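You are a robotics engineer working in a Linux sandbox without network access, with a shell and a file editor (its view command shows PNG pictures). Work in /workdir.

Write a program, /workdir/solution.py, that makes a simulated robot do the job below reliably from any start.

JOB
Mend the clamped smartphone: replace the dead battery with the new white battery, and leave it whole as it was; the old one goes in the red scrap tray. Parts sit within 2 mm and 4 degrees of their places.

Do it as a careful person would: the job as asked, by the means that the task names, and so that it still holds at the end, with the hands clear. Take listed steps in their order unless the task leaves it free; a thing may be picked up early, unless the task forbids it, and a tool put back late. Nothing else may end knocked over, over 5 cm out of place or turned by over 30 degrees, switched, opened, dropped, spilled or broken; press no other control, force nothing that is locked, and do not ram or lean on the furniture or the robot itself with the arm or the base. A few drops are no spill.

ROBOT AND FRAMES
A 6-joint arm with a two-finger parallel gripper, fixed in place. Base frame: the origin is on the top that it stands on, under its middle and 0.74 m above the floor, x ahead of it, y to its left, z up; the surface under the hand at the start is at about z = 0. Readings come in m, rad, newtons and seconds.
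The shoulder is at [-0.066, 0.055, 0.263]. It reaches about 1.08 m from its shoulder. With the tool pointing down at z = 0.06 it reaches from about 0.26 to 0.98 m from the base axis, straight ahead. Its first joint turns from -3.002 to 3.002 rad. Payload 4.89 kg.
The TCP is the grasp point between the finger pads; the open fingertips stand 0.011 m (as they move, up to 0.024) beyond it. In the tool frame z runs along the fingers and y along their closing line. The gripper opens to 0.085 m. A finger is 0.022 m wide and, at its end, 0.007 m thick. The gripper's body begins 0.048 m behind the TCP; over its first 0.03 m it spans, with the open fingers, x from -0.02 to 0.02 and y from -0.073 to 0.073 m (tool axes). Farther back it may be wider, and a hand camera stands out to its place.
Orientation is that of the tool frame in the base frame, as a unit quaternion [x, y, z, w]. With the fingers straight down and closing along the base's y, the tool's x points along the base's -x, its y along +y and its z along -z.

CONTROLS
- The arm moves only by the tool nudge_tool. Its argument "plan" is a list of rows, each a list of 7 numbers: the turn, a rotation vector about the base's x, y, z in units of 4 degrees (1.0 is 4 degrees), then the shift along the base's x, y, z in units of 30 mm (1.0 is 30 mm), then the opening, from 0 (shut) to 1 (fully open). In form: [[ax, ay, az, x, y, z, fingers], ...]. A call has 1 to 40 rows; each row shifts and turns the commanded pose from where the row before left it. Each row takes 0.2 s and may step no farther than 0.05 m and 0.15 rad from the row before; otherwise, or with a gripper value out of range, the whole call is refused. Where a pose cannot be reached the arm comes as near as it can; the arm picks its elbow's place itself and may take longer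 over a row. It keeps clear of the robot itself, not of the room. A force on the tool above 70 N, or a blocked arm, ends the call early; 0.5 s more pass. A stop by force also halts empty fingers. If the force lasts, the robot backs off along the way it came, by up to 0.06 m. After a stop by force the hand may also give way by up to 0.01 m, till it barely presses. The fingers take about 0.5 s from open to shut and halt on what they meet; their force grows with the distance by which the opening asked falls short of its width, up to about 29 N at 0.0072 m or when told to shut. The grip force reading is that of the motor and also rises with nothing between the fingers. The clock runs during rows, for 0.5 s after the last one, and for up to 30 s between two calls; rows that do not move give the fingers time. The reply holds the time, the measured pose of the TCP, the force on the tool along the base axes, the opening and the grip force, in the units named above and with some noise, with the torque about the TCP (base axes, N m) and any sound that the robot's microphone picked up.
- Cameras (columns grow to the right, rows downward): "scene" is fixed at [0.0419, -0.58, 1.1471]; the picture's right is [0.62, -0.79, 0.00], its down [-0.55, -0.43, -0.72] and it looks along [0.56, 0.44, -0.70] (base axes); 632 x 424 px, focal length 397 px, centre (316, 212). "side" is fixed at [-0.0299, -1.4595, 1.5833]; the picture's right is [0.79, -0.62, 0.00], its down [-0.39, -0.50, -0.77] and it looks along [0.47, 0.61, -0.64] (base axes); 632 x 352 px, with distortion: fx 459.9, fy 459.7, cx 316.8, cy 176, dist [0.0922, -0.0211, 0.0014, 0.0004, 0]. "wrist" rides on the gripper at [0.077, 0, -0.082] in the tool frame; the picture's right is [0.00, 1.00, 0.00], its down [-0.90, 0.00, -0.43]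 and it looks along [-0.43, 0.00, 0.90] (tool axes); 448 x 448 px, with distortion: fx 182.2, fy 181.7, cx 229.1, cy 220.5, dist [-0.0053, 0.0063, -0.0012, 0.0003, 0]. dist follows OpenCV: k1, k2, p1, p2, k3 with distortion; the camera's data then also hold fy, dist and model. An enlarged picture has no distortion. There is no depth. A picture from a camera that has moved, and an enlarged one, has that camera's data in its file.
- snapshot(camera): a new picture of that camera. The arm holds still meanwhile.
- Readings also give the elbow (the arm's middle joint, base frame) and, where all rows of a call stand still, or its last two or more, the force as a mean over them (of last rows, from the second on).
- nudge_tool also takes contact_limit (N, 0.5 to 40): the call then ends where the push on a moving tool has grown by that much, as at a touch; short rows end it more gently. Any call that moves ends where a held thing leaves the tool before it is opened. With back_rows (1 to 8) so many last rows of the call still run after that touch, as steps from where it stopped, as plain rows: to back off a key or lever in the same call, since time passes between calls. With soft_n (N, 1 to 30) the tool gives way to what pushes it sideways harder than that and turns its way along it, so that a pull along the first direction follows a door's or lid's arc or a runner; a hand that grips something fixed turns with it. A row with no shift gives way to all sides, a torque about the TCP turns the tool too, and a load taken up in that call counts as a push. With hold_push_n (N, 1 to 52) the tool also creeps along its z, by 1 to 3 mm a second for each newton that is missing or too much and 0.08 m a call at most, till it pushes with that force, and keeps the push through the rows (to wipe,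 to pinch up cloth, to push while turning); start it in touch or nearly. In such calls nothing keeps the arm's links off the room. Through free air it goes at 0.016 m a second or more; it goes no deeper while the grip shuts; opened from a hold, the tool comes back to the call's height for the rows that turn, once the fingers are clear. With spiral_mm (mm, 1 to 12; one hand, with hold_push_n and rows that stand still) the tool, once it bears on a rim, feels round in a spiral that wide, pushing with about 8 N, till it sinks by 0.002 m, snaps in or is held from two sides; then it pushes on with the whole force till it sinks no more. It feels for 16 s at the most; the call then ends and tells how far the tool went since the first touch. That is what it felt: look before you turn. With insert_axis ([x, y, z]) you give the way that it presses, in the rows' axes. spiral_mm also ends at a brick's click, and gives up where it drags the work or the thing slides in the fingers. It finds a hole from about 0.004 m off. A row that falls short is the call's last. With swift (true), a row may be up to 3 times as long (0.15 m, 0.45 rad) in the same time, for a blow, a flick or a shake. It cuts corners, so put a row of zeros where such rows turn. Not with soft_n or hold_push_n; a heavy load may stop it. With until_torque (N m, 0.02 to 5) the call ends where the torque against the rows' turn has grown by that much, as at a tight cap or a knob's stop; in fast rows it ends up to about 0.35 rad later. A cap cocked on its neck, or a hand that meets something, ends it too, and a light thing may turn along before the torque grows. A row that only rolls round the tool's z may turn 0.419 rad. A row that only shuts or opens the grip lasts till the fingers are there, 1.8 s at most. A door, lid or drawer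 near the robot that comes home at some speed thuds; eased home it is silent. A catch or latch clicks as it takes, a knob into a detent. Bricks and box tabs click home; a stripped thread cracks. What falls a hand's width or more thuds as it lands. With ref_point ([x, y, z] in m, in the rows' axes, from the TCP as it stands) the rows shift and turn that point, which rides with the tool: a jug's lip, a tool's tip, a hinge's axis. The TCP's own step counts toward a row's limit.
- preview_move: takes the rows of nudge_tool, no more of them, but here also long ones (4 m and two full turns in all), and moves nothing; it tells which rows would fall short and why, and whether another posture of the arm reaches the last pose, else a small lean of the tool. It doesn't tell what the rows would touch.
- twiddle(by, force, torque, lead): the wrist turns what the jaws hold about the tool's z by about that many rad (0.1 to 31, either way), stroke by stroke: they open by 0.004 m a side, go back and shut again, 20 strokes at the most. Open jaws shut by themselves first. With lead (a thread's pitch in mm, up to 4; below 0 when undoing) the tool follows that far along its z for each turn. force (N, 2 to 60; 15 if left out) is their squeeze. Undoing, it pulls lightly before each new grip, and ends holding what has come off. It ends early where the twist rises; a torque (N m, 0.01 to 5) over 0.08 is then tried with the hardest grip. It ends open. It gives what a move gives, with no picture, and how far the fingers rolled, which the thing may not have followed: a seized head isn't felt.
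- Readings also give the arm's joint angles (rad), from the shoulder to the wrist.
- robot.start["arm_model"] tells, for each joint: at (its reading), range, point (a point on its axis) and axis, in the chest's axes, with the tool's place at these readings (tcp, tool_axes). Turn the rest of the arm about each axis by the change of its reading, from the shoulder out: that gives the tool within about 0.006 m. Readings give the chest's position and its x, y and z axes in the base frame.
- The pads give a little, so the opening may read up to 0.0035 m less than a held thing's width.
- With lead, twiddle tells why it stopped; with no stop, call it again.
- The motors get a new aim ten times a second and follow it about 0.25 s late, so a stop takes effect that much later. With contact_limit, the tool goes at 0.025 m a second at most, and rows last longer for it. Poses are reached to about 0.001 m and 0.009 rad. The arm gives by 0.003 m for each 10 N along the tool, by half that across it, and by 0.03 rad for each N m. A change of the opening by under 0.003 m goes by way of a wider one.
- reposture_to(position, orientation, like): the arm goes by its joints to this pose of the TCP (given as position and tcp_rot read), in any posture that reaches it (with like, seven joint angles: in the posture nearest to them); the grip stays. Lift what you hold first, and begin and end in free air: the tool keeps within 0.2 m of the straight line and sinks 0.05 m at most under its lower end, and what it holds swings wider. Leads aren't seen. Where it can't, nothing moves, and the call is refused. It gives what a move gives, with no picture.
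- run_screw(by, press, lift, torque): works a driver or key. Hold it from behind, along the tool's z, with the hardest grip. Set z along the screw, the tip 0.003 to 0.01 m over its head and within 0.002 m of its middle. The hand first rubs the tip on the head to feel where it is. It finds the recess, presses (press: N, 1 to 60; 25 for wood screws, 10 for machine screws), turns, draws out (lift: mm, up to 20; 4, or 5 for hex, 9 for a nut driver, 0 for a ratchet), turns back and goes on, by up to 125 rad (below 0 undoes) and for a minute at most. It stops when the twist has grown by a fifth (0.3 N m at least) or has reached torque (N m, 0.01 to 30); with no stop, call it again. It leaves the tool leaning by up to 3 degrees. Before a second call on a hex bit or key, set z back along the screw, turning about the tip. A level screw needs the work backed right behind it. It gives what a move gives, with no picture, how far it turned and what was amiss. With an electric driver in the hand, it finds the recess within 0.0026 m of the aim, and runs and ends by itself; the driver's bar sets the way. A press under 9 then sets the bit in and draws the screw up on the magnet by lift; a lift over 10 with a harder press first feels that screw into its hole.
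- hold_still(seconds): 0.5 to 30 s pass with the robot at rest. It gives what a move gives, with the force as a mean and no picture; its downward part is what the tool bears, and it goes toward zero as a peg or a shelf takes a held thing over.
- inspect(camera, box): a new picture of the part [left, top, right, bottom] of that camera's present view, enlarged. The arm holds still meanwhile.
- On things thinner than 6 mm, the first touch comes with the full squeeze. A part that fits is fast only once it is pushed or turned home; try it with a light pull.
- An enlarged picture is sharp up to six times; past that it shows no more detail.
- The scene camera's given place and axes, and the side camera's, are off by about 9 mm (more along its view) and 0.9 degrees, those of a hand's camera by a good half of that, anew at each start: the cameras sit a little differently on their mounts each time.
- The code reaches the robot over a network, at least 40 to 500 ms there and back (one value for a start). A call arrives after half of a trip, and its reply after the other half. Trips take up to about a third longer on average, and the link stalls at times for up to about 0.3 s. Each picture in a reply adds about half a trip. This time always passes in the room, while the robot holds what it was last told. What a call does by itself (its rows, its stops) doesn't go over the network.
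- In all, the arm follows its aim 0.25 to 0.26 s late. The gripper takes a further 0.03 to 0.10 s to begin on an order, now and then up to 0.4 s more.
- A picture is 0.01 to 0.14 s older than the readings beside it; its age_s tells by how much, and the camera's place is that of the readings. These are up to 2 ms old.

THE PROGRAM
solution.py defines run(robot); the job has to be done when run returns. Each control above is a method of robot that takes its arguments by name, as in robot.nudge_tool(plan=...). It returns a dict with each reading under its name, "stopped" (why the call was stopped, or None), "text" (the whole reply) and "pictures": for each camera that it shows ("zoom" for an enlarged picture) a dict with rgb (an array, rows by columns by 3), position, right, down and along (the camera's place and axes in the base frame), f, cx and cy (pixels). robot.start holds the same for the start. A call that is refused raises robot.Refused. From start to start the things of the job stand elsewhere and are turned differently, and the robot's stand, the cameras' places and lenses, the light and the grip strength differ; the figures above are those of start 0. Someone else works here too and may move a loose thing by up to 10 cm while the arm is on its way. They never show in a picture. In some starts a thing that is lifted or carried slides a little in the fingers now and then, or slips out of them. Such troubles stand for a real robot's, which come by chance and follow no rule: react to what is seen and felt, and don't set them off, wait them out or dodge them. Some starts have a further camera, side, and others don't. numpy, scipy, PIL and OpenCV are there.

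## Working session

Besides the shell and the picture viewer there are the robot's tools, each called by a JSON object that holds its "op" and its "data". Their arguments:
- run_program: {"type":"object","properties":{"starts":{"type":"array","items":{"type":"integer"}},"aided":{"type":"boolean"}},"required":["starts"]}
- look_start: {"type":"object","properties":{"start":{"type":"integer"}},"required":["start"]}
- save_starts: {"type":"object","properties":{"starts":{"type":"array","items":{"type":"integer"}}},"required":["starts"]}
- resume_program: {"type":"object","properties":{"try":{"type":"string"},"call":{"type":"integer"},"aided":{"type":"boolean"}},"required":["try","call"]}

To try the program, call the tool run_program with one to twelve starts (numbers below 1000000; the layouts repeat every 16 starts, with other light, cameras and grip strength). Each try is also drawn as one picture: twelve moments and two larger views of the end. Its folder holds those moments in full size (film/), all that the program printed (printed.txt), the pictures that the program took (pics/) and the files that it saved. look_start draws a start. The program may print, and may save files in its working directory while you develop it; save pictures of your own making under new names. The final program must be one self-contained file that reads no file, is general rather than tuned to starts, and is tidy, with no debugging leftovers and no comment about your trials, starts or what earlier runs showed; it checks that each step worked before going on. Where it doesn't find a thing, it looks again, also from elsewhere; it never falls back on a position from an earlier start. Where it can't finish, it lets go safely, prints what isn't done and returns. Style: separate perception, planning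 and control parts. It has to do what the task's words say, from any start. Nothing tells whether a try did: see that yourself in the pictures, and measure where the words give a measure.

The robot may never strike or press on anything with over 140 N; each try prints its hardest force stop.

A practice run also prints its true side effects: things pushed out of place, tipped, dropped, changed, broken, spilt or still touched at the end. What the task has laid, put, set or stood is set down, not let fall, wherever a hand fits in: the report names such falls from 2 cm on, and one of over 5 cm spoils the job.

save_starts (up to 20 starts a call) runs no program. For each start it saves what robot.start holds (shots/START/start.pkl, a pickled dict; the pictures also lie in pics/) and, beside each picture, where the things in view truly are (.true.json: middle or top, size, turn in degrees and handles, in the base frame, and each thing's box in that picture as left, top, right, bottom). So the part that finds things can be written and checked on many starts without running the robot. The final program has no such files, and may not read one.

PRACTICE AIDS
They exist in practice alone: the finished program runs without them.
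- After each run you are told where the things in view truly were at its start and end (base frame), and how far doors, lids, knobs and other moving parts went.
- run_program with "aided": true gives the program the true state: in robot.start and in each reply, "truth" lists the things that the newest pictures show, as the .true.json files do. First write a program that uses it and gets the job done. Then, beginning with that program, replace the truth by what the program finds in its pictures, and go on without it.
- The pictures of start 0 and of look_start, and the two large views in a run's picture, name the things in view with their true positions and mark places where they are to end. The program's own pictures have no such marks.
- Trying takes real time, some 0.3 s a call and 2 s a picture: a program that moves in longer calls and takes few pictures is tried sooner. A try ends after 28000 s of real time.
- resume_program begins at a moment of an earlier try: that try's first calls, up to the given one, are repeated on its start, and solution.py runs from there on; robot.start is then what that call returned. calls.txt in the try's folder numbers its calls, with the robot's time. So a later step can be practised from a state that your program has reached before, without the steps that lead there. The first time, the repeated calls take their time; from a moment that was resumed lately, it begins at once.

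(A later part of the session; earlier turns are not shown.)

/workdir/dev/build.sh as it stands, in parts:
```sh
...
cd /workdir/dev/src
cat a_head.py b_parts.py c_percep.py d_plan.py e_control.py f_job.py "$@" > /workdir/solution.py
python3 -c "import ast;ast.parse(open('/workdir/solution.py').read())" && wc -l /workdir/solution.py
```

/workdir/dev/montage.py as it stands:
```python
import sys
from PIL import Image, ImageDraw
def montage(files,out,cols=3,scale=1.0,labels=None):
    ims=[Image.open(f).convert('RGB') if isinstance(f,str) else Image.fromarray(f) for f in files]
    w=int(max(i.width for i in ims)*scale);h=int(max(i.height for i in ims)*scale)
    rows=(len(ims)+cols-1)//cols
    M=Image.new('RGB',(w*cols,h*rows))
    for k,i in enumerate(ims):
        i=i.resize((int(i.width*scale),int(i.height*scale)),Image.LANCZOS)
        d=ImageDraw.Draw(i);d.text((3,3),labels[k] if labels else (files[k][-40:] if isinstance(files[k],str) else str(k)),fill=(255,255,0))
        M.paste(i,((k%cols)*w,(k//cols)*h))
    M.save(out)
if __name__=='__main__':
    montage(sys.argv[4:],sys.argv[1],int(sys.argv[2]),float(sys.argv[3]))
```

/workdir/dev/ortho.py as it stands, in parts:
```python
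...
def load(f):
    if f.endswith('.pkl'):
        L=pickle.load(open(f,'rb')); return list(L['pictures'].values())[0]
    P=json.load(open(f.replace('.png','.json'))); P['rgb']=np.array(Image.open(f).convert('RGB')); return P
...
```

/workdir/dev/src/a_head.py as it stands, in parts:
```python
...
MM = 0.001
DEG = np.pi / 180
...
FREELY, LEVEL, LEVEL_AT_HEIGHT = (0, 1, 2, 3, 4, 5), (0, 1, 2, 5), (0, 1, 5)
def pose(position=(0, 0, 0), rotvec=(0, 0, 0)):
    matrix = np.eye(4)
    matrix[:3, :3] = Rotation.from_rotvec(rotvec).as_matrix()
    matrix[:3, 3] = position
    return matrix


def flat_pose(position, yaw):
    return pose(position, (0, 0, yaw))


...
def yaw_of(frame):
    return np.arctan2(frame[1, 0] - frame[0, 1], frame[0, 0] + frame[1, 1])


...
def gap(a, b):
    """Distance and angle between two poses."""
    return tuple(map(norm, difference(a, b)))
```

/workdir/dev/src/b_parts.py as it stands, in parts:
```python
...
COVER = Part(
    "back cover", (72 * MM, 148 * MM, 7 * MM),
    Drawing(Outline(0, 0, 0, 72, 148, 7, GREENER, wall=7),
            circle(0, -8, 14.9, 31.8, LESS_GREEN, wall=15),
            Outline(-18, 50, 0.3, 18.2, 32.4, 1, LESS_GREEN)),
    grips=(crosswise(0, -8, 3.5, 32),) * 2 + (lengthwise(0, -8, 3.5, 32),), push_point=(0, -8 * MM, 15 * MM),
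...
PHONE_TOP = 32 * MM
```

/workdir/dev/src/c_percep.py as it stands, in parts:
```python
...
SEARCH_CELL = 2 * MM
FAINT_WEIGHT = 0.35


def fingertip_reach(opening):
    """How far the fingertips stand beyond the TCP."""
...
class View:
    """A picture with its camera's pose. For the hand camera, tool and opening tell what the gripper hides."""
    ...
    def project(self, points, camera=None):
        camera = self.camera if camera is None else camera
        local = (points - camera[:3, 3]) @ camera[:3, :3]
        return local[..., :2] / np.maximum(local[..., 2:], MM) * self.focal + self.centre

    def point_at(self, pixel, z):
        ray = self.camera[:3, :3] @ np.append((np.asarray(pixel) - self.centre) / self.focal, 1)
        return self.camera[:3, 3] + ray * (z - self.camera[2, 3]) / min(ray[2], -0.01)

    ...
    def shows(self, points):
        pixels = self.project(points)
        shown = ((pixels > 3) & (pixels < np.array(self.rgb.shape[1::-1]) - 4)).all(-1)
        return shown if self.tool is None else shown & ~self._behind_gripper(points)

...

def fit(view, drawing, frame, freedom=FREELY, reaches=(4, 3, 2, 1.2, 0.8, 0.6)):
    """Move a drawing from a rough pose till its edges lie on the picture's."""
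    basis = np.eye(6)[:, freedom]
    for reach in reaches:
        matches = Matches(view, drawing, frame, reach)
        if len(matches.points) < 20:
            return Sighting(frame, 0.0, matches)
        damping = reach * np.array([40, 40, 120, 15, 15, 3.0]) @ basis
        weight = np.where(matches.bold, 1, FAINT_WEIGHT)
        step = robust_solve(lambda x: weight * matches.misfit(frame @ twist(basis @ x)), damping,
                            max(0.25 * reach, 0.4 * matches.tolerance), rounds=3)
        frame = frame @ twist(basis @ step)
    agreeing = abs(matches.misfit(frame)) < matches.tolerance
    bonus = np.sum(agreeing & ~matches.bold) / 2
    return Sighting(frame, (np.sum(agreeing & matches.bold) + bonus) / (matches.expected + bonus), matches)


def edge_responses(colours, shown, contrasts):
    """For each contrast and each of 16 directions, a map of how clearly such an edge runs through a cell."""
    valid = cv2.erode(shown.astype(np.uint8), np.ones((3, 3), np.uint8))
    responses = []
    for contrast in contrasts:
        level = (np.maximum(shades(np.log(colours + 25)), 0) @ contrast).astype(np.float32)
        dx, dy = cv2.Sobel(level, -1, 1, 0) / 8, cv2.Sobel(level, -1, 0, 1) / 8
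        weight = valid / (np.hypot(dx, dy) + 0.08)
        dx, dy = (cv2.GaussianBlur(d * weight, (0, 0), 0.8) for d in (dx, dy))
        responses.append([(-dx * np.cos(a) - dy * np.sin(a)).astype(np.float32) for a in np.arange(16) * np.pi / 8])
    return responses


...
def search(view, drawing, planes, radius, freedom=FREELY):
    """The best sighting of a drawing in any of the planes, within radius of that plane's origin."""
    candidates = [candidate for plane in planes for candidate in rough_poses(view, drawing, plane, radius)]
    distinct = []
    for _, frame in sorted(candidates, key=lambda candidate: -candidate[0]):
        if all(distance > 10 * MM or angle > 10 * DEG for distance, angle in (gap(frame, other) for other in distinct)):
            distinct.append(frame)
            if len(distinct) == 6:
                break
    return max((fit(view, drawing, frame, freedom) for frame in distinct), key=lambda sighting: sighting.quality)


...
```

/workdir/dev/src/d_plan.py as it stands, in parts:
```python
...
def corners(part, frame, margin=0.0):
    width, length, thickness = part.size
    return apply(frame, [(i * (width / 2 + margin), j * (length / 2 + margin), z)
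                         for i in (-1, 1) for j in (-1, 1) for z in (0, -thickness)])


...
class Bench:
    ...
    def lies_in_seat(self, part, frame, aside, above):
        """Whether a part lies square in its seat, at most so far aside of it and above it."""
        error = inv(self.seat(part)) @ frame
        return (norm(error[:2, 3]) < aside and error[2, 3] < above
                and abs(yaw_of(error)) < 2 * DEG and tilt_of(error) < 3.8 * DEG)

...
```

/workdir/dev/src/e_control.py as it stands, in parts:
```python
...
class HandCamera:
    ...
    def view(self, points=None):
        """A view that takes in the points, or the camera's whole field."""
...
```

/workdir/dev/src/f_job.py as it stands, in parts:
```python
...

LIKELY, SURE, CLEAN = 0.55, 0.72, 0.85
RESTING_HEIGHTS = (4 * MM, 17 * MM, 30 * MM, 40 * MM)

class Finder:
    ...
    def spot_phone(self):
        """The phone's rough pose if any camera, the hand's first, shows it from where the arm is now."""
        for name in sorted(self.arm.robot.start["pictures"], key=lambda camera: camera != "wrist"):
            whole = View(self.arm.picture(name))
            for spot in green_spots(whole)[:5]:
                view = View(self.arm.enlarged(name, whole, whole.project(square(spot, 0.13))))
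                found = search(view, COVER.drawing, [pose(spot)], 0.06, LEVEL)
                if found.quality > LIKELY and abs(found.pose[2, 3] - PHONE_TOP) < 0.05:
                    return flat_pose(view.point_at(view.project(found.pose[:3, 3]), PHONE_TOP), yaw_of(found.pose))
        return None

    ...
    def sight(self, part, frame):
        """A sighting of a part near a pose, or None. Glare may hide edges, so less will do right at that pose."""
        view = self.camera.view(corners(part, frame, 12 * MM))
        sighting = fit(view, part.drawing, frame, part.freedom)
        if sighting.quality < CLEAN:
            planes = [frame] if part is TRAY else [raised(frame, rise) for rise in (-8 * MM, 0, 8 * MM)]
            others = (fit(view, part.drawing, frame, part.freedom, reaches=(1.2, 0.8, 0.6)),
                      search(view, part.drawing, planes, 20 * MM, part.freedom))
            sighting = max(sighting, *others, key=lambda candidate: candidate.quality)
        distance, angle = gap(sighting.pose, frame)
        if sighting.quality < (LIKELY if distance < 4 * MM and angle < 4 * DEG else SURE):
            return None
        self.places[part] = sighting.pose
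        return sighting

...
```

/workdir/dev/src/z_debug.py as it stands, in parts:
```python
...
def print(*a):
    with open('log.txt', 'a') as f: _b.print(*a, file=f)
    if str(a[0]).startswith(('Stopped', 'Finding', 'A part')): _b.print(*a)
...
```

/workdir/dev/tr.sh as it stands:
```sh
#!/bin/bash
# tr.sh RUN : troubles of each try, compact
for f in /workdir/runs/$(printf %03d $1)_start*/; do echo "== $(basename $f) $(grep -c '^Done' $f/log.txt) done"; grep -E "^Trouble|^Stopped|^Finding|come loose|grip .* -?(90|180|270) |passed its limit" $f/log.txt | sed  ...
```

```bash
cd /workdir/dev/src; cat > /workdir/dev/edit.py <<'EOF'
def sub(fn, old, new):
    fn = '/workdir/dev/src/' + fn
    s = open(fn).read()
    assert s.count(old) == 1, (fn, old, s.count(old))
    open(fn, 'w').write(s.replace(old, new))
EOF
cd /workdir/dev; python3 - <<'EOF'
from edit import sub
sub('c_percep.py', '''    return max((fit(view, drawing, frame, freedom) for frame in distinct), key=lambda sighting: sighting.quality)
''', '''    return improved(view, drawing, best_of(fit(view, drawing, frame, freedom) for frame in distinct), freedom)
''')
sub('c_percep.py', '''def edge_responses(''', '''def best_of(sightings):
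    return max(sightings, key=lambda sighting: sighting.quality)


def improved(view, drawing, sighting, freedom):
    """The best of a sighting and of fits that begin end for end, nearer to the camera, or farther from it."""
    sighting = best_of([sighting, fit(view, drawing, sighting.pose @ flat_pose((0, 0, 0), np.pi), freedom)])
    for _ in range(3):
        if sighting.quality < CLEAN and freedom == FREELY:
            to_camera = view.camera[:3, 3] - sighting.pose[:3, 3]
            starts = [pose(share * to_camera) @ sighting.pose for share in (-0.1, 0.1)]
            sighting = best_of([sighting, *(fit(view, drawing, start, reaches=(8, 6, *REACHES)) for start in starts)])
    return sighting


def edge_responses(''')
sub('c_percep.py', 'freedom=FREELY, reaches=(4, 3, 2, 1.2, 0.8, 0.6)):', 'freedom=FREELY, reaches=REACHES):')
sub('c_percep.py', 'FAINT_WEIGHT = 0.35\n', '''FAINT_WEIGHT = 0.35
REACHES = (4, 3, 2, 1.2, 0.8, 0.6)  # How many mm from a drawing the rounds of a fit look for edges.
LIKELY, SURE, CLEAN = 0.55, 0.72, 0.85  # Qualities of a sighting.
''')
sub('f_job.py', 'LIKELY, SURE, CLEAN = 0.55, 0.72, 0.85\n', '')
sub('f_job.py', '''            others = (fit(view, part.drawing, frame, part.freedom, reaches=(1.2, 0.8, 0.6)),
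                      search(view, part.drawing, planes, 20 * MM, part.freedom))
            sighting = max(sighting, *others, key=lambda candidate: candidate.quality)
''', '''            sighting = best_of([sighting, fit(view, part.drawing, frame, part.freedom, REACHES[3:]),
                                search(view, part.drawing, planes, 20 * MM, part.freedom)])
''')
sub('f_job.py', '''                if found.quality > LIKELY and abs(found.pose[2, 3] - PHONE_TOP) < 0.05:
''', '''                all_shown = view.shows(corners(COVER, found.pose)).all()
                if found.quality > LIKELY and all_shown and abs(found.pose[2, 3] - PHONE_TOP) < 0.05:
''')
sub('d_plan.py', 'abs(yaw_of(error)) < 2 * DEG', 'abs(yaw_of(error)) < 2.5 * DEG')
EOF
./build.sh z_debug.py; ls /workdir/shots | head -50; ls /workdir/dev/t*.py; sed -n 1,40p t3.py
```

```text
1308 /workdir/solution.py
0
1
10
11
13
14
15
2
3
4
5
53
6
62
7
8
9
/workdir/dev/t1.py
/workdir/dev/t2.py
/workdir/dev/t3.py
/workdir/dev/tp.py
import pickle
from ba import *
import ortho as O
from montage import montage
mount,_,T_,M_=pickle.load(open('/workdir/dev/ba3.pkl','rb'))
def cal(f):
    P=load(f); v=View(P,mount); P=dict(P); P['position']=v.camera[:3,3]; P['right'],P['down'],P['along']=v.camera[:3,:3].T; return P
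def avg(fs,c,z,half,res):
    return np.mean([O.ortho(cal(f),c,z,half,res) for f in fs],0).astype(np.uint8)
c=T_['A'][:2,3]
fs=[R+f'A{i}.pkl' for i in (0,3,6)]
montage([avg(fs,c,z,(0.058,0.115),0.0003) for z in (0.006,0.008,0.022)]+[avg(['/workdir/runs/007_start0/o2.pkl'],c,0.030,(0.045,0.085),0.00022)],'/workdir/dev/m1.png',4)
```

```bash
cd /workdir/dev; cat > e13.py <<'EOF'
from sv import *
import os
from multiprocessing import Pool
def job(d):
    log = open(d + '/log.txt').read()
    m = re.search(r'phone \[\s*(\S+)\s+(\S+)\s+\S+\s*\] (\S+)', log)
    if not m: return []
    true = flat_pose((float(m[1]) * MM, float(m[2]) * MM, 0.032), float(m[3]) * DEG)
    out = []
    for n in re.findall(r'search v(\d+) back cover n1 r0.06', log[:m.start()]):
        p = pickle.load(open(f'{d}/v{int(n):03d}.pkl', 'rb')); v = View(p, p['camera'])
        f = search(v, COVER.drawing, p['tag'][2], 0.06, LEVEL)
        shown = v.shows(corners(COVER, f.pose)).all()
        ok = f.quality > LIKELY and abs(f.pose[2, 3] - PHONE_TOP) < 0.05
        est = flat_pose(v.point_at(v.project(f.pose[:3, 3]), PHONE_TOP), yaw_of(f.pose))
        dist, ang = gap(est, true)
        out.append((os.path.basename(d), n, round(f.quality, 2), bool(ok), bool(shown), round(dist / MM), round(ang / DEG), round(float(v.camera[2, 3]), 2)))
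    return out
ds = [d for d in sorted(glob.glob('/workdir/runs/0[345]*_start*')) if os.path.exists(d + '/log.txt') and int(os.path.basename(d)[:3]) in (36, 41, 45, 47, 48, 51)]
with Pool(4) as P: rows = sum(P.map(job, ds), [])
print(len(ds), len(rows), 'accepted', sum(r[3] and r[4] for r in rows), 'partial', sum(r[3] and not r[4] for r in rows))
for r in rows:
    if r[3] and (not r[4] or r[5] > 40 or r[6] > 5): print(r)
print('lowest accepted', sorted(r[2] for r in rows if r[3] and r[4])[:10], 'highest wrong', sorted((r[2] for r in rows if r[5] > 60), reverse=True)[:10])
EOF
nproc; time python3 e13.py
```

```text
2
71 146 accepted 69 partial 9
('036_start30', '1', np.float64(0.61), True, True, 81, 0, 0.97)
('036_start40', '1', np.float64(0.71), True, True, 86, 1, 1.18)
('041_start43', '1', np.float64(0.79), True, True, 51, 0, 1.25)
('041_start53', '1', np.float64(0.68), True, True, 56, 2, 1.26)
('041_start53', '12', np.float64(0.69), True, True, 56, 2, 1.26)
('041_start53', '23', np.float64(0.68), True, True, 56, 2, 1.26)
('041_start53', '27', np.float64(0.92), True, False, 9, 1, 0.4)
('041_start56', '4', np.float64(0.88), True, False, 3, 0, 0.35)
('045_start110', '1', np.float64(0.82), True, False, 8, 0, 0.42)
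('045_start51', '2', np.float64(0.56), True, True, 131, 1, 1.17)
('045_start72', '1', np.float64(0.72), True, False, 9, 0, 0.39)
('045_start94', '1', np.float64(0.91), True, False, 6, 0, 0.41)
('047_start60', '2', np.float64(0.61), True, True, 128, 1, 1.44)
('047_start88', '1', np.float64(0.74), True, False, 10, 1, 0.41)
('048_start142', '1', np.float64(0.75), True, False, 4, 0, 0.4)
('048_start158', '1', np.float64(0.85), True, False, 1, 0, 0.35)
('051_start203', '1', np.float64(0.76), True, False, 9, 0, 0.33)
('051_start216', '3', np.float64(0.9), True, True, 46, 0, 1.4)
lowest accepted [np.float64(0.56), np.float64(0.57), np.float64(0.57), np.float64(0.61), np.float64(0.61), np.float64(0.62), np.float64(0.63), np.float64(0.64), np.float64(0.68), np.float64(0.68)] highest wrong [np.float64(0.71), np.float64(0.61), np.float64(0.61), np.float64(0.56), np.float64(0.53), np.float64(0.45), np.float64(0.39), np.float64(0.38), np.float64(0.38), np.float64(0.34)]
real	0m26.188s
user	0m49.877s
sys	0m0.657s
```

{"op": "run_program", "data": {"starts": [203,206,232,238,245,248,254,230,231,233,235,236]}}

```text
start 203: the program ran to its end; ended at 749 s after 677 calls; force stops 0; side effects: none; picture: runs/052_start203/film.png
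truly, at the start (base frame, m): white battery middle [0.556, 0.263, 0.017], turned -7.0 degrees; camera cover plate middle [0.404, 0.278, 0.032], turned 0.0 degrees; green back cover middle [0.404, 0.23, 0.036], turned 0.0 degrees; red scrap tray top [0.723, 0.231, 0.003], turned -7.0 degrees; battery rest middle [0.556, 0.257, 0.007], turned -7.0 degrees; red scrap tray middle [0.723, 0.231, 0.012], turned -7.0 degrees; leaflet middle [0.459, 0.497, 0.133], turned -4.0 degrees
truly, at the end (base frame, m): white battery middle [0.557, 0.265, 0.017], turned -10.0 degrees; camera cover plate middle [0.288, 0.278, 0.004], turned 0.0 degrees; green back cover middle [0.528, 0.124, 0.011], turned -1.0 degrees; dead battery middle [0.502, 0.243, 0.005], turned 1.0 degrees; red scrap tray top [0.723, 0.231, 0.003], turned -7.0 degrees; battery rest middle [0.556, 0.257, 0.007], turned -7.0 degrees; red scrap tray middle [0.723, 0.231, 0.012], turned -7.0 degrees; leaflet middle [0.459, 0.497, 0.133], turned -4.0 degrees; steel tweezers middle [0.824, 0.505, 0.002], turned 20.0 degrees
Stopped: no attempt to put the dead battery in the scrap tray worked. Not done: put the dead battery in the scrap tray; fit the new battery; fit the camera cover plate; fit the back cover; leave the dead battery in the scrap tray.

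start 206: the program ran to its end; ended at 420 s after 337 calls; force stops 0; side effects: none; picture: runs/052_start206/film.png
truly, at the start (base frame, m): white battery middle [0.219, -0.409, 0.017], turned -105.0 degrees; camera cover plate middle [0.228, -0.254, 0.032], turned -90.0 degrees; green back cover middle [0.18, -0.254, 0.036], turned -90.0 degrees; red scrap tray top [0.084, -0.546, 0.003], turned -90.0 degrees; leaflet middle [0.44, -0.169, 0.133], turned -88.0 degrees; battery rest middle [0.213, -0.407, 0.007], turned -105.0 degrees
truly, at the end (base frame, m): white battery middle [0.175, -0.254, 0.028], turned -90.0 degrees; camera cover plate middle [0.228, -0.254, 0.032], turned -90.0 degrees; green back cover middle [0.18, -0.254, 0.036], turned -90.0 degrees; dead battery middle [0.083, -0.547, 0.007], turned -90.0 degrees; red scrap tray top [0.084, -0.546, 0.003], turned -90.0 degrees; battery rest middle [0.213, -0.407, 0.007], turned -105.0 degrees; red scrap tray middle [0.084, -0.546, 0.012], turned -90.0 degrees; leaflet middle [0.44, -0.169, 0.133], turned -88.0 degrees

start 232: the program ran to its end; ended at 573 s after 415 calls; force stops 0; side effects: none; picture: runs/052_start232/film.png
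truly, at the start (base frame, m): white battery middle [0.278, -0.358, 0.017], turned -64.0 degrees; camera cover plate middle [0.328, -0.204, 0.032], turned -90.0 degrees; green back cover middle [0.28, -0.204, 0.036], turned -90.0 degrees; red scrap tray top [0.239, -0.523, 0.003], turned -79.0 degrees; red scrap tray middle [0.239, -0.523, 0.012], turned -79.0 degrees; battery rest middle [0.272, -0.361, 0.007], turned -64.0 degrees; leaflet middle [0.486, -0.295, 0.133], turned -93.0 degrees
truly, at the end (base frame, m): white battery middle [0.275, -0.204, 0.028], turned -90.0 degrees; camera cover plate middle [0.328, -0.204, 0.032], turned -91.0 degrees; green back cover middle [0.28, -0.204, 0.036], turned -90.0 degrees; dead battery middle [0.239, -0.524, 0.007], turned -79.0 degrees; red scrap tray top [0.239, -0.523, 0.003], turned -79.0 degrees; battery rest middle [0.272, -0.361, 0.007], turned -64.0 degrees; leaflet middle [0.486, -0.295, 0.133], turned -93.0 degrees; red scrap tray middle [0.239, -0.523, 0.012], turned -79.0 degrees
A part under the camera cover plate has come loose.

start 238: the program ran to its end; ended at 512 s after 399 calls; force stops 0; side effects: none; picture: runs/052_start238/film.png
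truly, at the start (base frame, m): white battery middle [0.219, -0.409, 0.017], turned -105.0 degrees; camera cover plate middle [0.228, -0.254, 0.032], turned -90.0 degrees; green back cover middle [0.18, -0.254, 0.036], turned -90.0 degrees; red scrap tray top [0.084, -0.546, 0.003], turned -90.0 degrees; battery rest middle [0.213, -0.407, 0.007], turned -105.0 degrees; red scrap tray middle [0.084, -0.546, 0.012], turned -90.0 degrees; steel tweezers middle [0.455, -0.674, 0.002], turned -70.0 degrees; leaflet middle [0.44, -0.169, 0.133], turned -88.0 degrees
truly, at the end (base frame, m): white battery middle [0.175, -0.254, 0.028], turned -90.0 degrees; camera cover plate middle [0.228, -0.254, 0.032], turned -90.0 degrees; green back cover middle [0.18, -0.254, 0.036], turned -90.0 degrees; dead battery middle [0.084, -0.547, 0.007], turned -90.0 degrees; red scrap tray top [0.084, -0.546, 0.003], turned -90.0 degrees; battery rest middle [0.213, -0.407, 0.007], turned -105.0 degrees; red scrap tray middle [0.084, -0.546, 0.012], turned -90.0 degrees; leaflet middle [0.44, -0.169, 0.133], turned -88.0 degrees

start 245: the program ran to its end; ended at 414 s after 343 calls; force stops 0; side effects: none; picture: runs/052_start245/film.png
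truly, at the start (base frame, m): white battery middle [0.198, -0.42, 0.017], turned -75.0 degrees; camera cover plate middle [0.228, -0.254, 0.032], turned -90.0 degrees; green back cover middle [0.18, -0.254, 0.036], turned -90.0 degrees; red scrap tray top [0.184, -0.56, 0.003], turned -88.0 degrees; battery rest middle [0.192, -0.422, 0.007], turned -75.0 degrees; leaflet middle [0.417, -0.296, 0.133], turned -95.0 degrees; red scrap tray middle [0.184, -0.56, 0.012], turned -88.0 degrees
truly, at the end (base frame, m): white battery middle [0.175, -0.254, 0.028], turned -90.0 degrees; camera cover plate middle [0.228, -0.254, 0.032], turned -90.0 degrees; green back cover middle [0.18, -0.254, 0.036], turned -90.0 degrees; dead battery middle [0.185, -0.562, 0.007], turned -89.0 degrees; red scrap tray top [0.184, -0.56, 0.003], turned -88.0 degrees; battery rest middle [0.192, -0.422, 0.007], turned -75.0 degrees; red scrap tray middle [0.184, -0.56, 0.012], turned -88.0 degrees; leaflet middle [0.417, -0.296, 0.133], turned -95.0 degrees

start 248: the program ran to its end; ended at 468 s after 311 calls; force stops 0; side effects: none; picture: runs/052_start248/film.png
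truly, at the start (base frame, m): white battery middle [0.278, -0.358, 0.017], turned -64.0 degrees; camera cover plate middle [0.328, -0.204, 0.032], turned -90.0 degrees; green back cover middle [0.28, -0.204, 0.036], turned -90.0 degrees; red scrap tray top [0.239, -0.523, 0.003], turned -79.0 degrees; red scrap tray middle [0.239, -0.523, 0.012], turned -79.0 degrees; battery rest middle [0.272, -0.361, 0.007], turned -64.0 degrees
truly, at the end (base frame, m): white battery middle [0.275, -0.204, 0.028], turned -90.0 degrees; camera cover plate middle [0.328, -0.204, 0.032], turned -89.0 degrees; green back cover middle [0.28, -0.204, 0.036], turned -90.0 degrees; dead battery middle [0.241, -0.524, 0.007], turned -79.0 degrees; red scrap tray top [0.239, -0.523, 0.003], turned -79.0 degrees; battery rest middle [0.272, -0.361, 0.007], turned -64.0 degrees; leaflet middle [0.486, -0.295, 0.133], turned -93.0 degrees; red scrap tray middle [0.239, -0.523, 0.012], turned -79.0 degrees

start 254: the program ran to its end; ended at 487 s after 348 calls; force stops 0; side effects: none; picture: runs/052_start254/film.png
truly, at the start (base frame, m): white battery middle [0.219, -0.409, 0.017], turned -105.0 degrees; camera cover plate middle [0.228, -0.254, 0.032], turned -90.0 degrees; green back cover middle [0.18, -0.254, 0.036], turned -90.0 degrees; red scrap tray top [0.084, -0.546, 0.003], turned -90.0 degrees; leaflet middle [0.44, -0.169, 0.133], turned -88.0 degrees; battery rest middle [0.213, -0.407, 0.007], turned -105.0 degrees
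truly, at the end (base frame, m): white battery middle [0.175, -0.254, 0.028], turned -90.0 degrees; camera cover plate middle [0.228, -0.254, 0.032], turned -90.0 degrees; green back cover middle [0.18, -0.254, 0.036], turned -90.0 degrees; dead battery middle [0.085, -0.547, 0.007], turned -90.0 degrees; red scrap tray top [0.084, -0.546, 0.003], turned -90.0 degrees; battery rest middle [0.213, -0.408, 0.007], turned -105.0 degrees; red scrap tray middle [0.084, -0.546, 0.012], turned -90.0 degrees; leaflet middle [0.44, -0.169, 0.133], turned -88.0 degrees

start 230: the program ran to its end; ended at 422 s after 280 calls; force stops 0; side effects: none; picture: runs/052_start230/film.png
truly, at the start (base frame, m): white battery middle [0.449, 0.187, 0.017], turned 0.0 degrees; camera cover plate middle [0.303, 0.228, 0.032], turned 0.0 degrees; green back cover middle [0.303, 0.18, 0.036], turned 0.0 degrees; red scrap tray top [0.63, 0.19, 0.003], turned 12.0 degrees; red scrap tray middle [0.63, 0.19, 0.012], turned 12.0 degrees; battery rest middle [0.449, 0.18, 0.007], turned 0.0 degrees
truly, at the end (base frame, m): white battery middle [0.303, 0.175, 0.028], turned 0.0 degrees; camera cover plate middle [0.303, 0.228, 0.032], turned 0.0 degrees; green back cover middle [0.303, 0.18, 0.036], turned 0.0 degrees; dead battery middle [0.631, 0.191, 0.007], turned 12.0 degrees; red scrap tray top [0.63, 0.19, 0.003], turned 12.0 degrees; battery rest middle [0.449, 0.18, 0.007], turned 0.0 degrees; red scrap tray middle [0.63, 0.19, 0.012], turned 12.0 degrees; leaflet middle [0.24, 0.416, 0.133], turned 7.0 degrees

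start 231: the program ran to its end; ended at 600 s after 384 calls; force stops 0; side effects: none; picture: runs/052_start231/film.png
truly, at the start (base frame, m): white battery middle [0.411, 0.277, 0.017], turned -14.0 degrees; camera cover plate middle [0.254, 0.328, 0.032], turned 0.0 degrees; green back cover middle [0.254, 0.28, 0.036], turned 0.0 degrees; red scrap tray top [0.56, 0.203, 0.003], turned -20.0 degrees; battery rest middle [0.41, 0.271, 0.007], turned -14.0 degrees; leaflet middle [0.313, 0.531, 0.133], turned -10.0 degrees; red scrap tray middle [0.56, 0.203, 0.012], turned -20.0 degrees
truly, at the end (base frame, m): white battery middle [0.254, 0.275, 0.028], turned -1.0 degrees; camera cover plate middle [0.254, 0.328, 0.032], turned 0.0 degrees; green back cover middle [0.254, 0.28, 0.036], turned 0.0 degrees; dead battery middle [0.56, 0.203, 0.007], turned -20.0 degrees; red scrap tray top [0.56, 0.203, 0.003], turned -20.0 degrees; battery rest middle [0.41, 0.271, 0.007], turned -14.0 degrees; red scrap tray middle [0.56, 0.203, 0.012], turned -20.0 degrees; leaflet middle [0.313, 0.531, 0.133], turned -10.0 degrees

start 233: the program ran to its end; ended at 347 s after 293 calls; force stops 0; side effects: none; picture: runs/052_start233/film.png
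truly, at the start (base frame, m): white battery middle [0.403, 0.305, 0.017], turned -32.0 degrees; camera cover plate middle [0.254, 0.328, 0.032], turned 0.0 degrees; green back cover middle [0.254, 0.28, 0.036], turned 0.0 degrees; red scrap tray top [0.591, 0.336, 0.003], turned -26.0 degrees; battery rest middle [0.4, 0.299, 0.007], turned -32.0 degrees; red scrap tray middle [0.591, 0.336, 0.012], turned -26.0 degrees
truly, at the end (base frame, m): white battery middle [0.254, 0.275, 0.028], turned 0.0 degrees; camera cover plate middle [0.254, 0.328, 0.032], turned 0.0 degrees; green back cover middle [0.254, 0.28, 0.036], turned 0.0 degrees; dead battery middle [0.591, 0.336, 0.007], turned -26.0 degrees; red scrap tray top [0.591, 0.336, 0.003], turned -26.0 degrees; battery rest middle [0.4, 0.3, 0.007], turned -32.0 degrees; red scrap tray middle [0.591, 0.336, 0.012], turned -26.0 degrees; leaflet middle [0.181, 0.533, 0.133], turned 12.0 degrees

start 235: the program ran to its end; ended at 335 s after 289 calls; force stops 0; side effects: none; picture: runs/052_start235/film.png
truly, at the start (base frame, m): white battery middle [0.556, 0.263, 0.017], turned -7.0 degrees; camera cover plate middle [0.404, 0.278, 0.032], turned 0.0 degrees; green back cover middle [0.404, 0.23, 0.036], turned 0.0 degrees; red scrap tray top [0.723, 0.231, 0.003], turned -7.0 degrees
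truly, at the end (base frame, m): white battery middle [0.404, 0.225, 0.028], turned 0.0 degrees; camera cover plate middle [0.404, 0.278, 0.032], turned 0.0 degrees; green back cover middle [0.404, 0.23, 0.036], turned 0.0 degrees; dead battery middle [0.723, 0.231, 0.007], turned -8.0 degrees; red scrap tray top [0.723, 0.231, 0.003], turned -7.0 degrees; battery rest middle [0.556, 0.257, 0.007], turned -7.0 degrees; red scrap tray middle [0.723, 0.231, 0.012], turned -7.0 degrees; leaflet middle [0.459, 0.497, 0.133], turned -4.0 degrees

start 236: the program ran to its end; ended at 413 s after 293 calls; force stops 0; side effects: none; picture: runs/052_start236/film.png
truly, at the start (base frame, m): white battery middle [0.45, 0.252, 0.017], turned -13.0 degrees; camera cover plate middle [0.303, 0.278, 0.032], turned 0.0 degrees; green back cover middle [0.303, 0.23, 0.036], turned 0.0 degrees; red scrap tray top [0.586, 0.275, 0.003], turned -8.0 degrees
truly, at the end (base frame, m): white battery middle [0.303, 0.225, 0.028], turned 0.0 degrees; camera cover plate middle [0.303, 0.278, 0.032], turned 0.0 degrees; green back cover middle [0.303, 0.23, 0.036], turned 0.0 degrees; dead battery middle [0.585, 0.274, 0.007], turned -8.0 degrees; red scrap tray top [0.586, 0.275, 0.003], turned -8.0 degrees; battery rest middle [0.449, 0.246, 0.007], turned -13.0 degrees; red scrap tray middle [0.586, 0.275, 0.012], turned -8.0 degrees; leaflet middle [0.33, 0.494, 0.133], turned -5.0 degrees
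```

```bash
cd /workdir; dev/tr.sh 52; echo; grep -v unreachable runs/052_start203/log.txt | awk '/pick dead/{f=1} f' | cut -c1-190 | head -90
```

```text
== 052_start203 2 done
      1 dead battery: it slipped out of the fingers.
      2 dead battery: the fingers met something on the way down.
      1     grip [-3.  0. -4.] -90 misses 2
      1 dead battery: it slipped out of the fingers.
      1 dead battery: the fingers met something on the way down.
      1     grip [10.  0. -4.] -90 misses 4
      1 dead battery: the fingers did not close on it.
      1 dead battery: the fingers met something on the way down.
      1     grip [-15.   0.  -4.] -90 misses 6
      1 dead battery: the fingers did not close on it.
      4 dead battery: the fingers met something on the way down.
      1     grip [-3.  0. -4.] -90 misses 11
      1 dead battery: it slipped out of the fingers.
      5 dead battery: the fingers met something on the way down.
      1 dead battery: it slipped out of the fingers.
      2 dead battery: the fingers met something on the way down.
      1     grip [-3.  0. -4.] -90 misses 20
      1 dead battery: it slipped out of the fingers.
      1 dead battery: the fingers met something on the way down.
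      1     grip [10.  0. -4.] -90 misses 22
      1 dead battery: the fingers did not close on it.
      1 Stopped: no attempt to put the dead battery in the scrap tray worked. Not done: put the dead battery in the sc
== 052_start206 7 done
== 052_start230 7 done
== 052_start231 7 done
      1 camera cover plate: it slipped out of the fingers.
      1     grip [-18.   2.   1.] -90 misses 0
== 052_start232 9 done
      1 A part under the camera cover plate has come loose.
== 052_start233 7 done
== 052_start235 7 done
== 052_start236 7 done
== 052_start238 7 done
      1 new battery: it slipped out of the fingers.
      1 back cover: it is no longer where it was.
== 052_start245 7 done
== 052_start248 7 done
== 052_start254 7 done
      1 camera cover plate: it slipped out of the fingers.

  pick dead battery t=118.9 call=105 cpu=7
    grip [ 0.    0.02 -4.  ] 0 misses 0
    spots [array([   3., -164.]), array([ 211., -122.]), array([ 211., -194.])]
    sight dead battery: v26 q 1.00 [  0.08 -10.79  30.06] yaw 0.01 tilt [ 0.3  -0.34] 
    feel short -0.2 lateral [ 0.21 -0.06] F [0.12 0.15 0.04]
    fingers 53 -> 55.4 ff 11.3 F [-1.31 -1.86  0.76] z 45.6
    fingers 46 -> 55.4 ff 31.1 F [-2.17 -2.67  0.95] z 45.7
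      [140.3] [  1.14 -10.88  62.  ] yaw 0.03 tilt [-0.49 -0.  ] F [ 0.09 -0.04 -0.75] T [-0.01, 0.0, -0.03] o 0.0554 ['pop']  
    sight dead battery: v27 q 1.00 [  1.32 -10.54  46.31] yaw 0.07 tilt [ 0.39 -0.34] 
    held [-0.3  -0.26 -0.09] [-0.39 -0.91 -0.01] ff 31.1
  scrap  t=140.3 call=124 cpu=7
      [142.5] [104.94  -9.13  62.  ] yaw -2.97 tilt [-0.65  0.02] F [ 0.4 -0.1  0.5] T [0.01, 0.01, 0.0] o 0.0485  stopped in row 7: the held thing left the tool; the commande 
Trouble with the dead battery: it slipped out of the fingers.
  recover  t=142.5 call=126 cpu=7
    fingers 65 -> 64.8 ff 0.0 F [-0.25 -0.09  0.32] z 62.2
  locate scrap tray t=145.8 call=128 cpu=7
    sight scrap tray: v28 q 1.00 [318.52   1.46  23.5 ] yaw 172.58 tilt [0. 0.] 
  locate dead battery t=149.6 call=132 cpu=7
    search v29 dead battery n3 r0.02: q 0.98 [90.26 -9.44  6.61] yaw -1.78 tilt [-4.49 -0.29]
    sight dead battery: v30 q 0.98 [90.26 -9.44  6.61] yaw -1.78 tilt [-4.49 -0.29] 
  pick dead battery t=152.3 call=135 cpu=8
    grip [ 0.  0. -4.] 0 misses 0
    spots [array([  -0., -162.]), array([ 212., -124.]), array([ 212., -196.])]
    sight dead battery: v31 q 0.99 [90.2  -9.49  7.08] yaw -1.84 tilt [-5.23  0.29] 
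      [167.9] [ 88.84 -10.24  33.1 ] yaw -1.83 tilt [-5.25  0.49] F [0.4 0.5 1.2] T [0.0, -0.05, 0.0] o 0.0661  stopped in row 8: the force on the tool changed by as much a 
    feel short 10.3 lateral [ 0.84 -1.05] F [0.4 0.5 1.2]
Trouble with the dead battery: the fingers met something on the way down.
  recover  t=167.9 call=150 cpu=8
    fingers 71 -> 70.7 ff 0.0 F [-0.09 -0.06  0.24] z 33.1
  locate scrap tray t=171.1 call=152 cpu=8
    sight scrap tray: v32 q 1.00 [318.85   1.5   23.5 ] yaw 172.57 tilt [0. 0.] 
  locate dead battery t=174.8 call=156 cpu=8
    sight dead battery: v33 q 0.98 [90.35 -9.63  6.81] yaw -1.79 tilt [-4.78 -0.46] 
  pick dead battery t=177.5 call=159 cpu=8
    grip [ 0.  0. -4.] 0 misses 1
    spots [array([   1., -159.]), array([ 217., -126.]), array([ 213., -198.])]
    sight dead battery: v34 q 0.99 [90.12 -9.6   7.04] yaw -1.84 tilt [-5.26  0.26] 
      [190.1] [88.54 -9.44 33.1 ] yaw -2.00 tilt [-5.09  0.49] F [-0.9 -1.1  1.5] T [-0.01, -0.05, 0.01] o 0.0659  stopped in row 8: the force on the tool changed by as much a 
    feel short 10.3 lateral [-0.07 -0.81] F [-0.9 -1.1  1.5]
Trouble with the dead battery: the fingers met something on the way down.
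  recover  t=190.1 call=172 cpu=8
    fingers 71 -> 71.1 ff 0.1 F [-0.02 -0.25  0.25] z 33.0
  locate scrap tray t=193.3 call=174 cpu=8
    sight scrap tray: v35 q 1.00 [318.77   1.52  23.5 ] yaw 172.58 tilt [0. 0.] 
  locate dead battery t=197.0 call=178 cpu=8
    sight dead battery: v36 q 0.99 [90.43 -9.3   6.91] yaw -1.76 tilt [-4.88 -0.39] 
  pick dead battery t=199.7 call=181 cpu=8
    grip [-3.  0. -4.] -90 misses 2
    spots [array([  -1., -162.]), array([ 211., -134.]), array([ 211., -206.])]
    sight dead battery: v37 q 0.98 [90.91 -9.91  6.94] yaw -1.58 tilt [-5.34 -0.17] 
      [217.4] [86.54 -9.64 19.  ] yaw -91.35 tilt [-5.27 -0.28] F [-0.6  -0.82  3.44] T [-0.01, 0.02, 0.05] o 0.0823  stopped in row 3: the force on the tool changed by as much a 
    feel short 0.7 lateral [0.24 0.22] F [-0.6  -0.82  3.44]
    fingers 69 -> 69.3 ff 5.9 F [-0.99 -1.67  9.29] z 22.8
      [220.1] [86.64 -9.94 26.  ] yaw -91.35 tilt [-5.27 -0.05] F [-1.49 -1.05 15.05] T [0.02, -0.02, -0.01] o 0.0616  stopped in row 2: the held thing left the tool; the commande 
Trouble with the dead battery: it slipped out of the fingers.
  recover  t=220.1 call=197 cpu=9
    fingers 67 -> 66.7 ff 0.0 F [-0.08 -0.1   0.08] z 25.6
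  locate scrap tray t=223.2 call=199 cpu=9
    sight scrap tray: v38 q 1.00 [318.67   1.53  23.5 ] yaw 172.56 tilt [0. 0.] 
  locate dead battery t=228.5 call=203 cpu=9
    sight dead battery: v39 q 0.98 [90.42 -9.07  6.9 ] yaw -0.87 tilt [-4.84 -0.57] 
  pick dead battery t=231.2 call=206 cpu=9
    grip [ 0. 15. -4.] 0 misses 3
    spots [array([  -2., -165.]), array([ 218., -125.]), array([ 210., -197.])]
    sight dead battery: v40 q 0.98 [90.6  -9.08  6.92] yaw -0.92 tilt [-5.4  0.2] 
      [243.7] [89.03  5.36 33.  ] yaw -1.19 tilt [-5.5   0.06] F [-0.1  0.7  0.8] T [-0.03, 0.0, 0.03] o 0.0661  stopped in row 7: the force on the tool changed by as much a 
    feel short 10.4 lateral [ 0.63 -0.66] F [-0.1  0.7  0.8]
Trouble with the dead battery: the fingers met something on the way down.
  recover  t=243.7 call=219 cpu=9
    fingers 71 -> 70.9 ff 0.2 F [ 0.19 -0.07  0.24] z 32.9
  locate scrap tray t=247.0 call=221 cpu=9
    sight scrap tray: v41 q 1.00 [318.64   1.3   23.5 ] yaw 172.57 tilt [0. 0.] 
  locate dead battery t=250.7 call=225 cpu=9
    sight dead battery: v42 q 0.98 [90.4  -9.09  6.81] yaw -0.88 tilt [-4.85 -0.53] 
  pick dead battery t=253.4 call=228 cpu=9
    grip [10.  0. -4.] -90 misses 4
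    spots [array([  -1., -165.]), array([ 219., -126.]), array([ 211., -198.])]
    sight dead battery: v43 q 0.99 [91.05 -9.58  6.98] yaw -0.79 tilt [-5.32 -0.08] 
    feel short 0.5 lateral [-0.29 -1.49] F [ 0.16 -0.05  0.05]
    fingers 69 -> 70.2 ff 3.4 F [-0.33 -1.04  8.27] z 23.7
    fingers 62 -> 63.6 ff 7.4 F [-1.46  0.76 14.29] z 25.7
Trouble with the dead battery: the fingers did not close on it.
  recover  t=274.1 call=244 cpu=9
    fingers 69 -> 69.2 ff 0.0 F [-0.07 -0.05  0.19] z 26.9
  locate scrap tray t=278.3 call=246 cpu=9
    sight scrap tray: v44 q 1.00 [318.75   1.6   23.5 ] yaw 172.57 tilt [0. 0.] 
  locate dead battery t=283.6 call=250 cpu=9
    sight dead battery: v45 q 0.98 [90.94 -6.45  6.92] yaw -0.84 tilt [-5.07 -0.39] 
  pick dead battery t=286.3 call=253 cpu=9
    grip [  0. -15.  -4.] 0 misses 5
```

View /workdir/runs/052_start203/film.png

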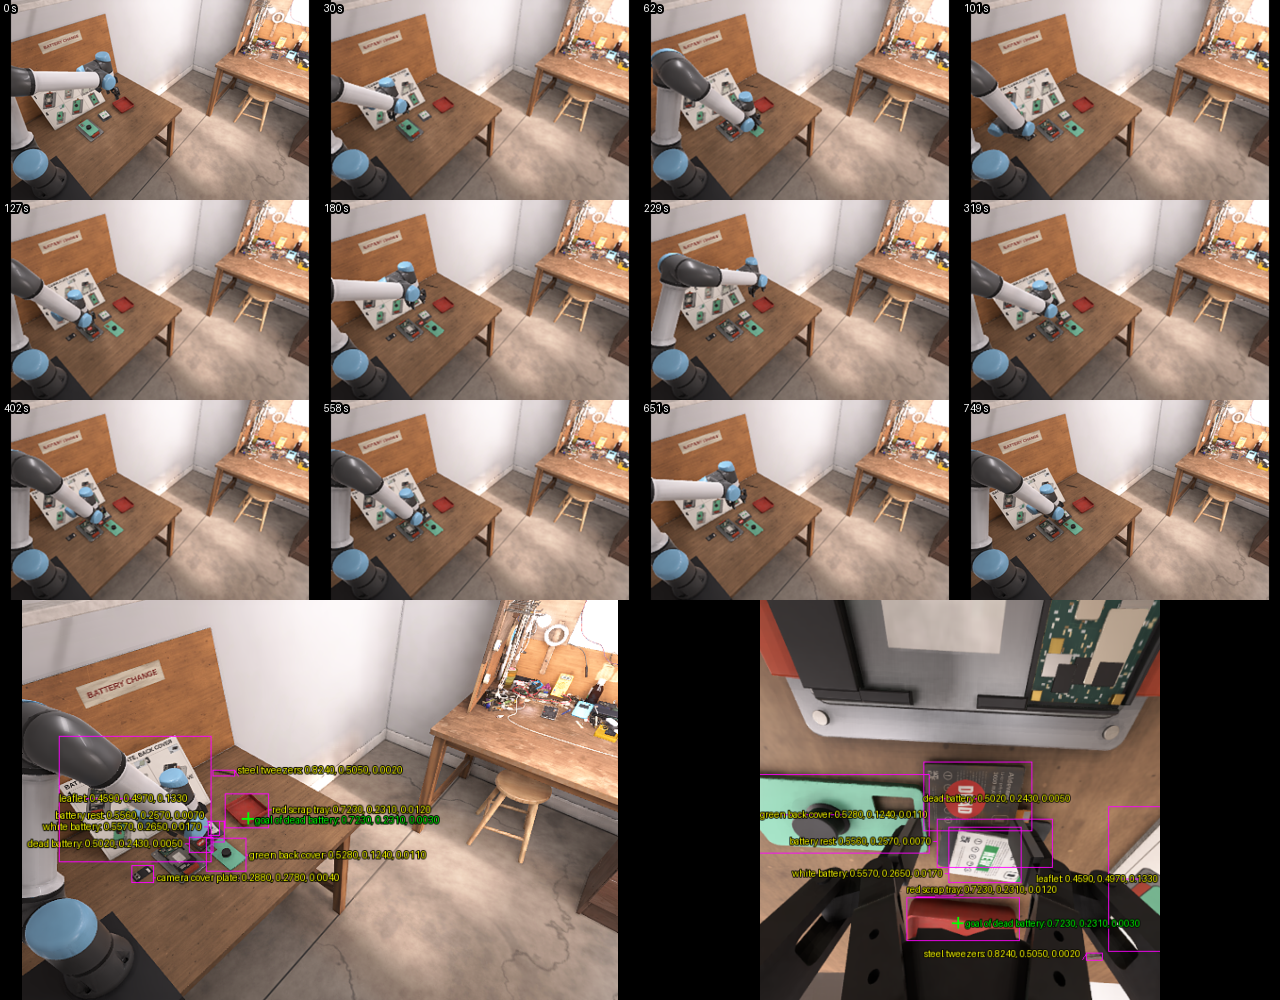

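```bash
cd /workdir; grep -v unreachable runs/052_start203/log.txt | awk '/misses 6/{f=1} f' | cut -c1-190 | head -14; grep -m3 -E "sight back cover: v2[0-9]|sight back cover: v1[4-9]" runs/052_start203/log.txt; python3 dev/sv.py 52_203 30 37 43 49
```

```text
    grip [-15.   0.  -4.] -90 misses 6
    spots [array([   1., -165.]), array([ 213., -125.]), array([ 213., -197.])]
    sight dead battery: v49 q 0.98 [91.62 -6.83  6.93] yaw -0.79 tilt [-5.2  -0.01] 
    feel short -0.1 lateral [-0.41 -0.31] F [-0.24  0.05  2.37]
    fingers 69 -> 70.9 ff 5.0 F [-1.62  0.25 11.72] z 21.3
    fingers 62 -> 64.0 ff 8.9 F [-1.91  0.91 18.72] z 23.8
Trouble with the dead battery: the fingers did not close on it.
  recover  t=335.2 call=295 cpu=10
    fingers 69 -> 69.3 ff 0.0 F [0.41 0.07 0.29] z 24.8
  locate scrap tray t=339.4 call=297 cpu=10
    sight scrap tray: v50 q 1.00 [318.61   1.41  23.5 ] yaw 172.57 tilt [0. 0.] 
  locate dead battery t=345.0 call=301 cpu=10
    sight dead battery: v51 q 0.98 [91.67 -5.24  6.94] yaw -0.04 tilt [-5.16 -0.55] 
  pick dead battery t=347.6 call=304 cpu=10
    sight back cover: v14 q 0.95 [-0.15 -0.09 32.03] yaw -0.02 tilt [-0.11  0.06] 
    sight back cover: v15 q 0.94 [-0.49  0.24 48.46] yaw -0.02 tilt [-0.08  0.07] 
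    sight back cover: v16 q 0.95 [ 118.72 -123.48   49.57] yaw 0.51 tilt [-0.37 -0.04] 
```

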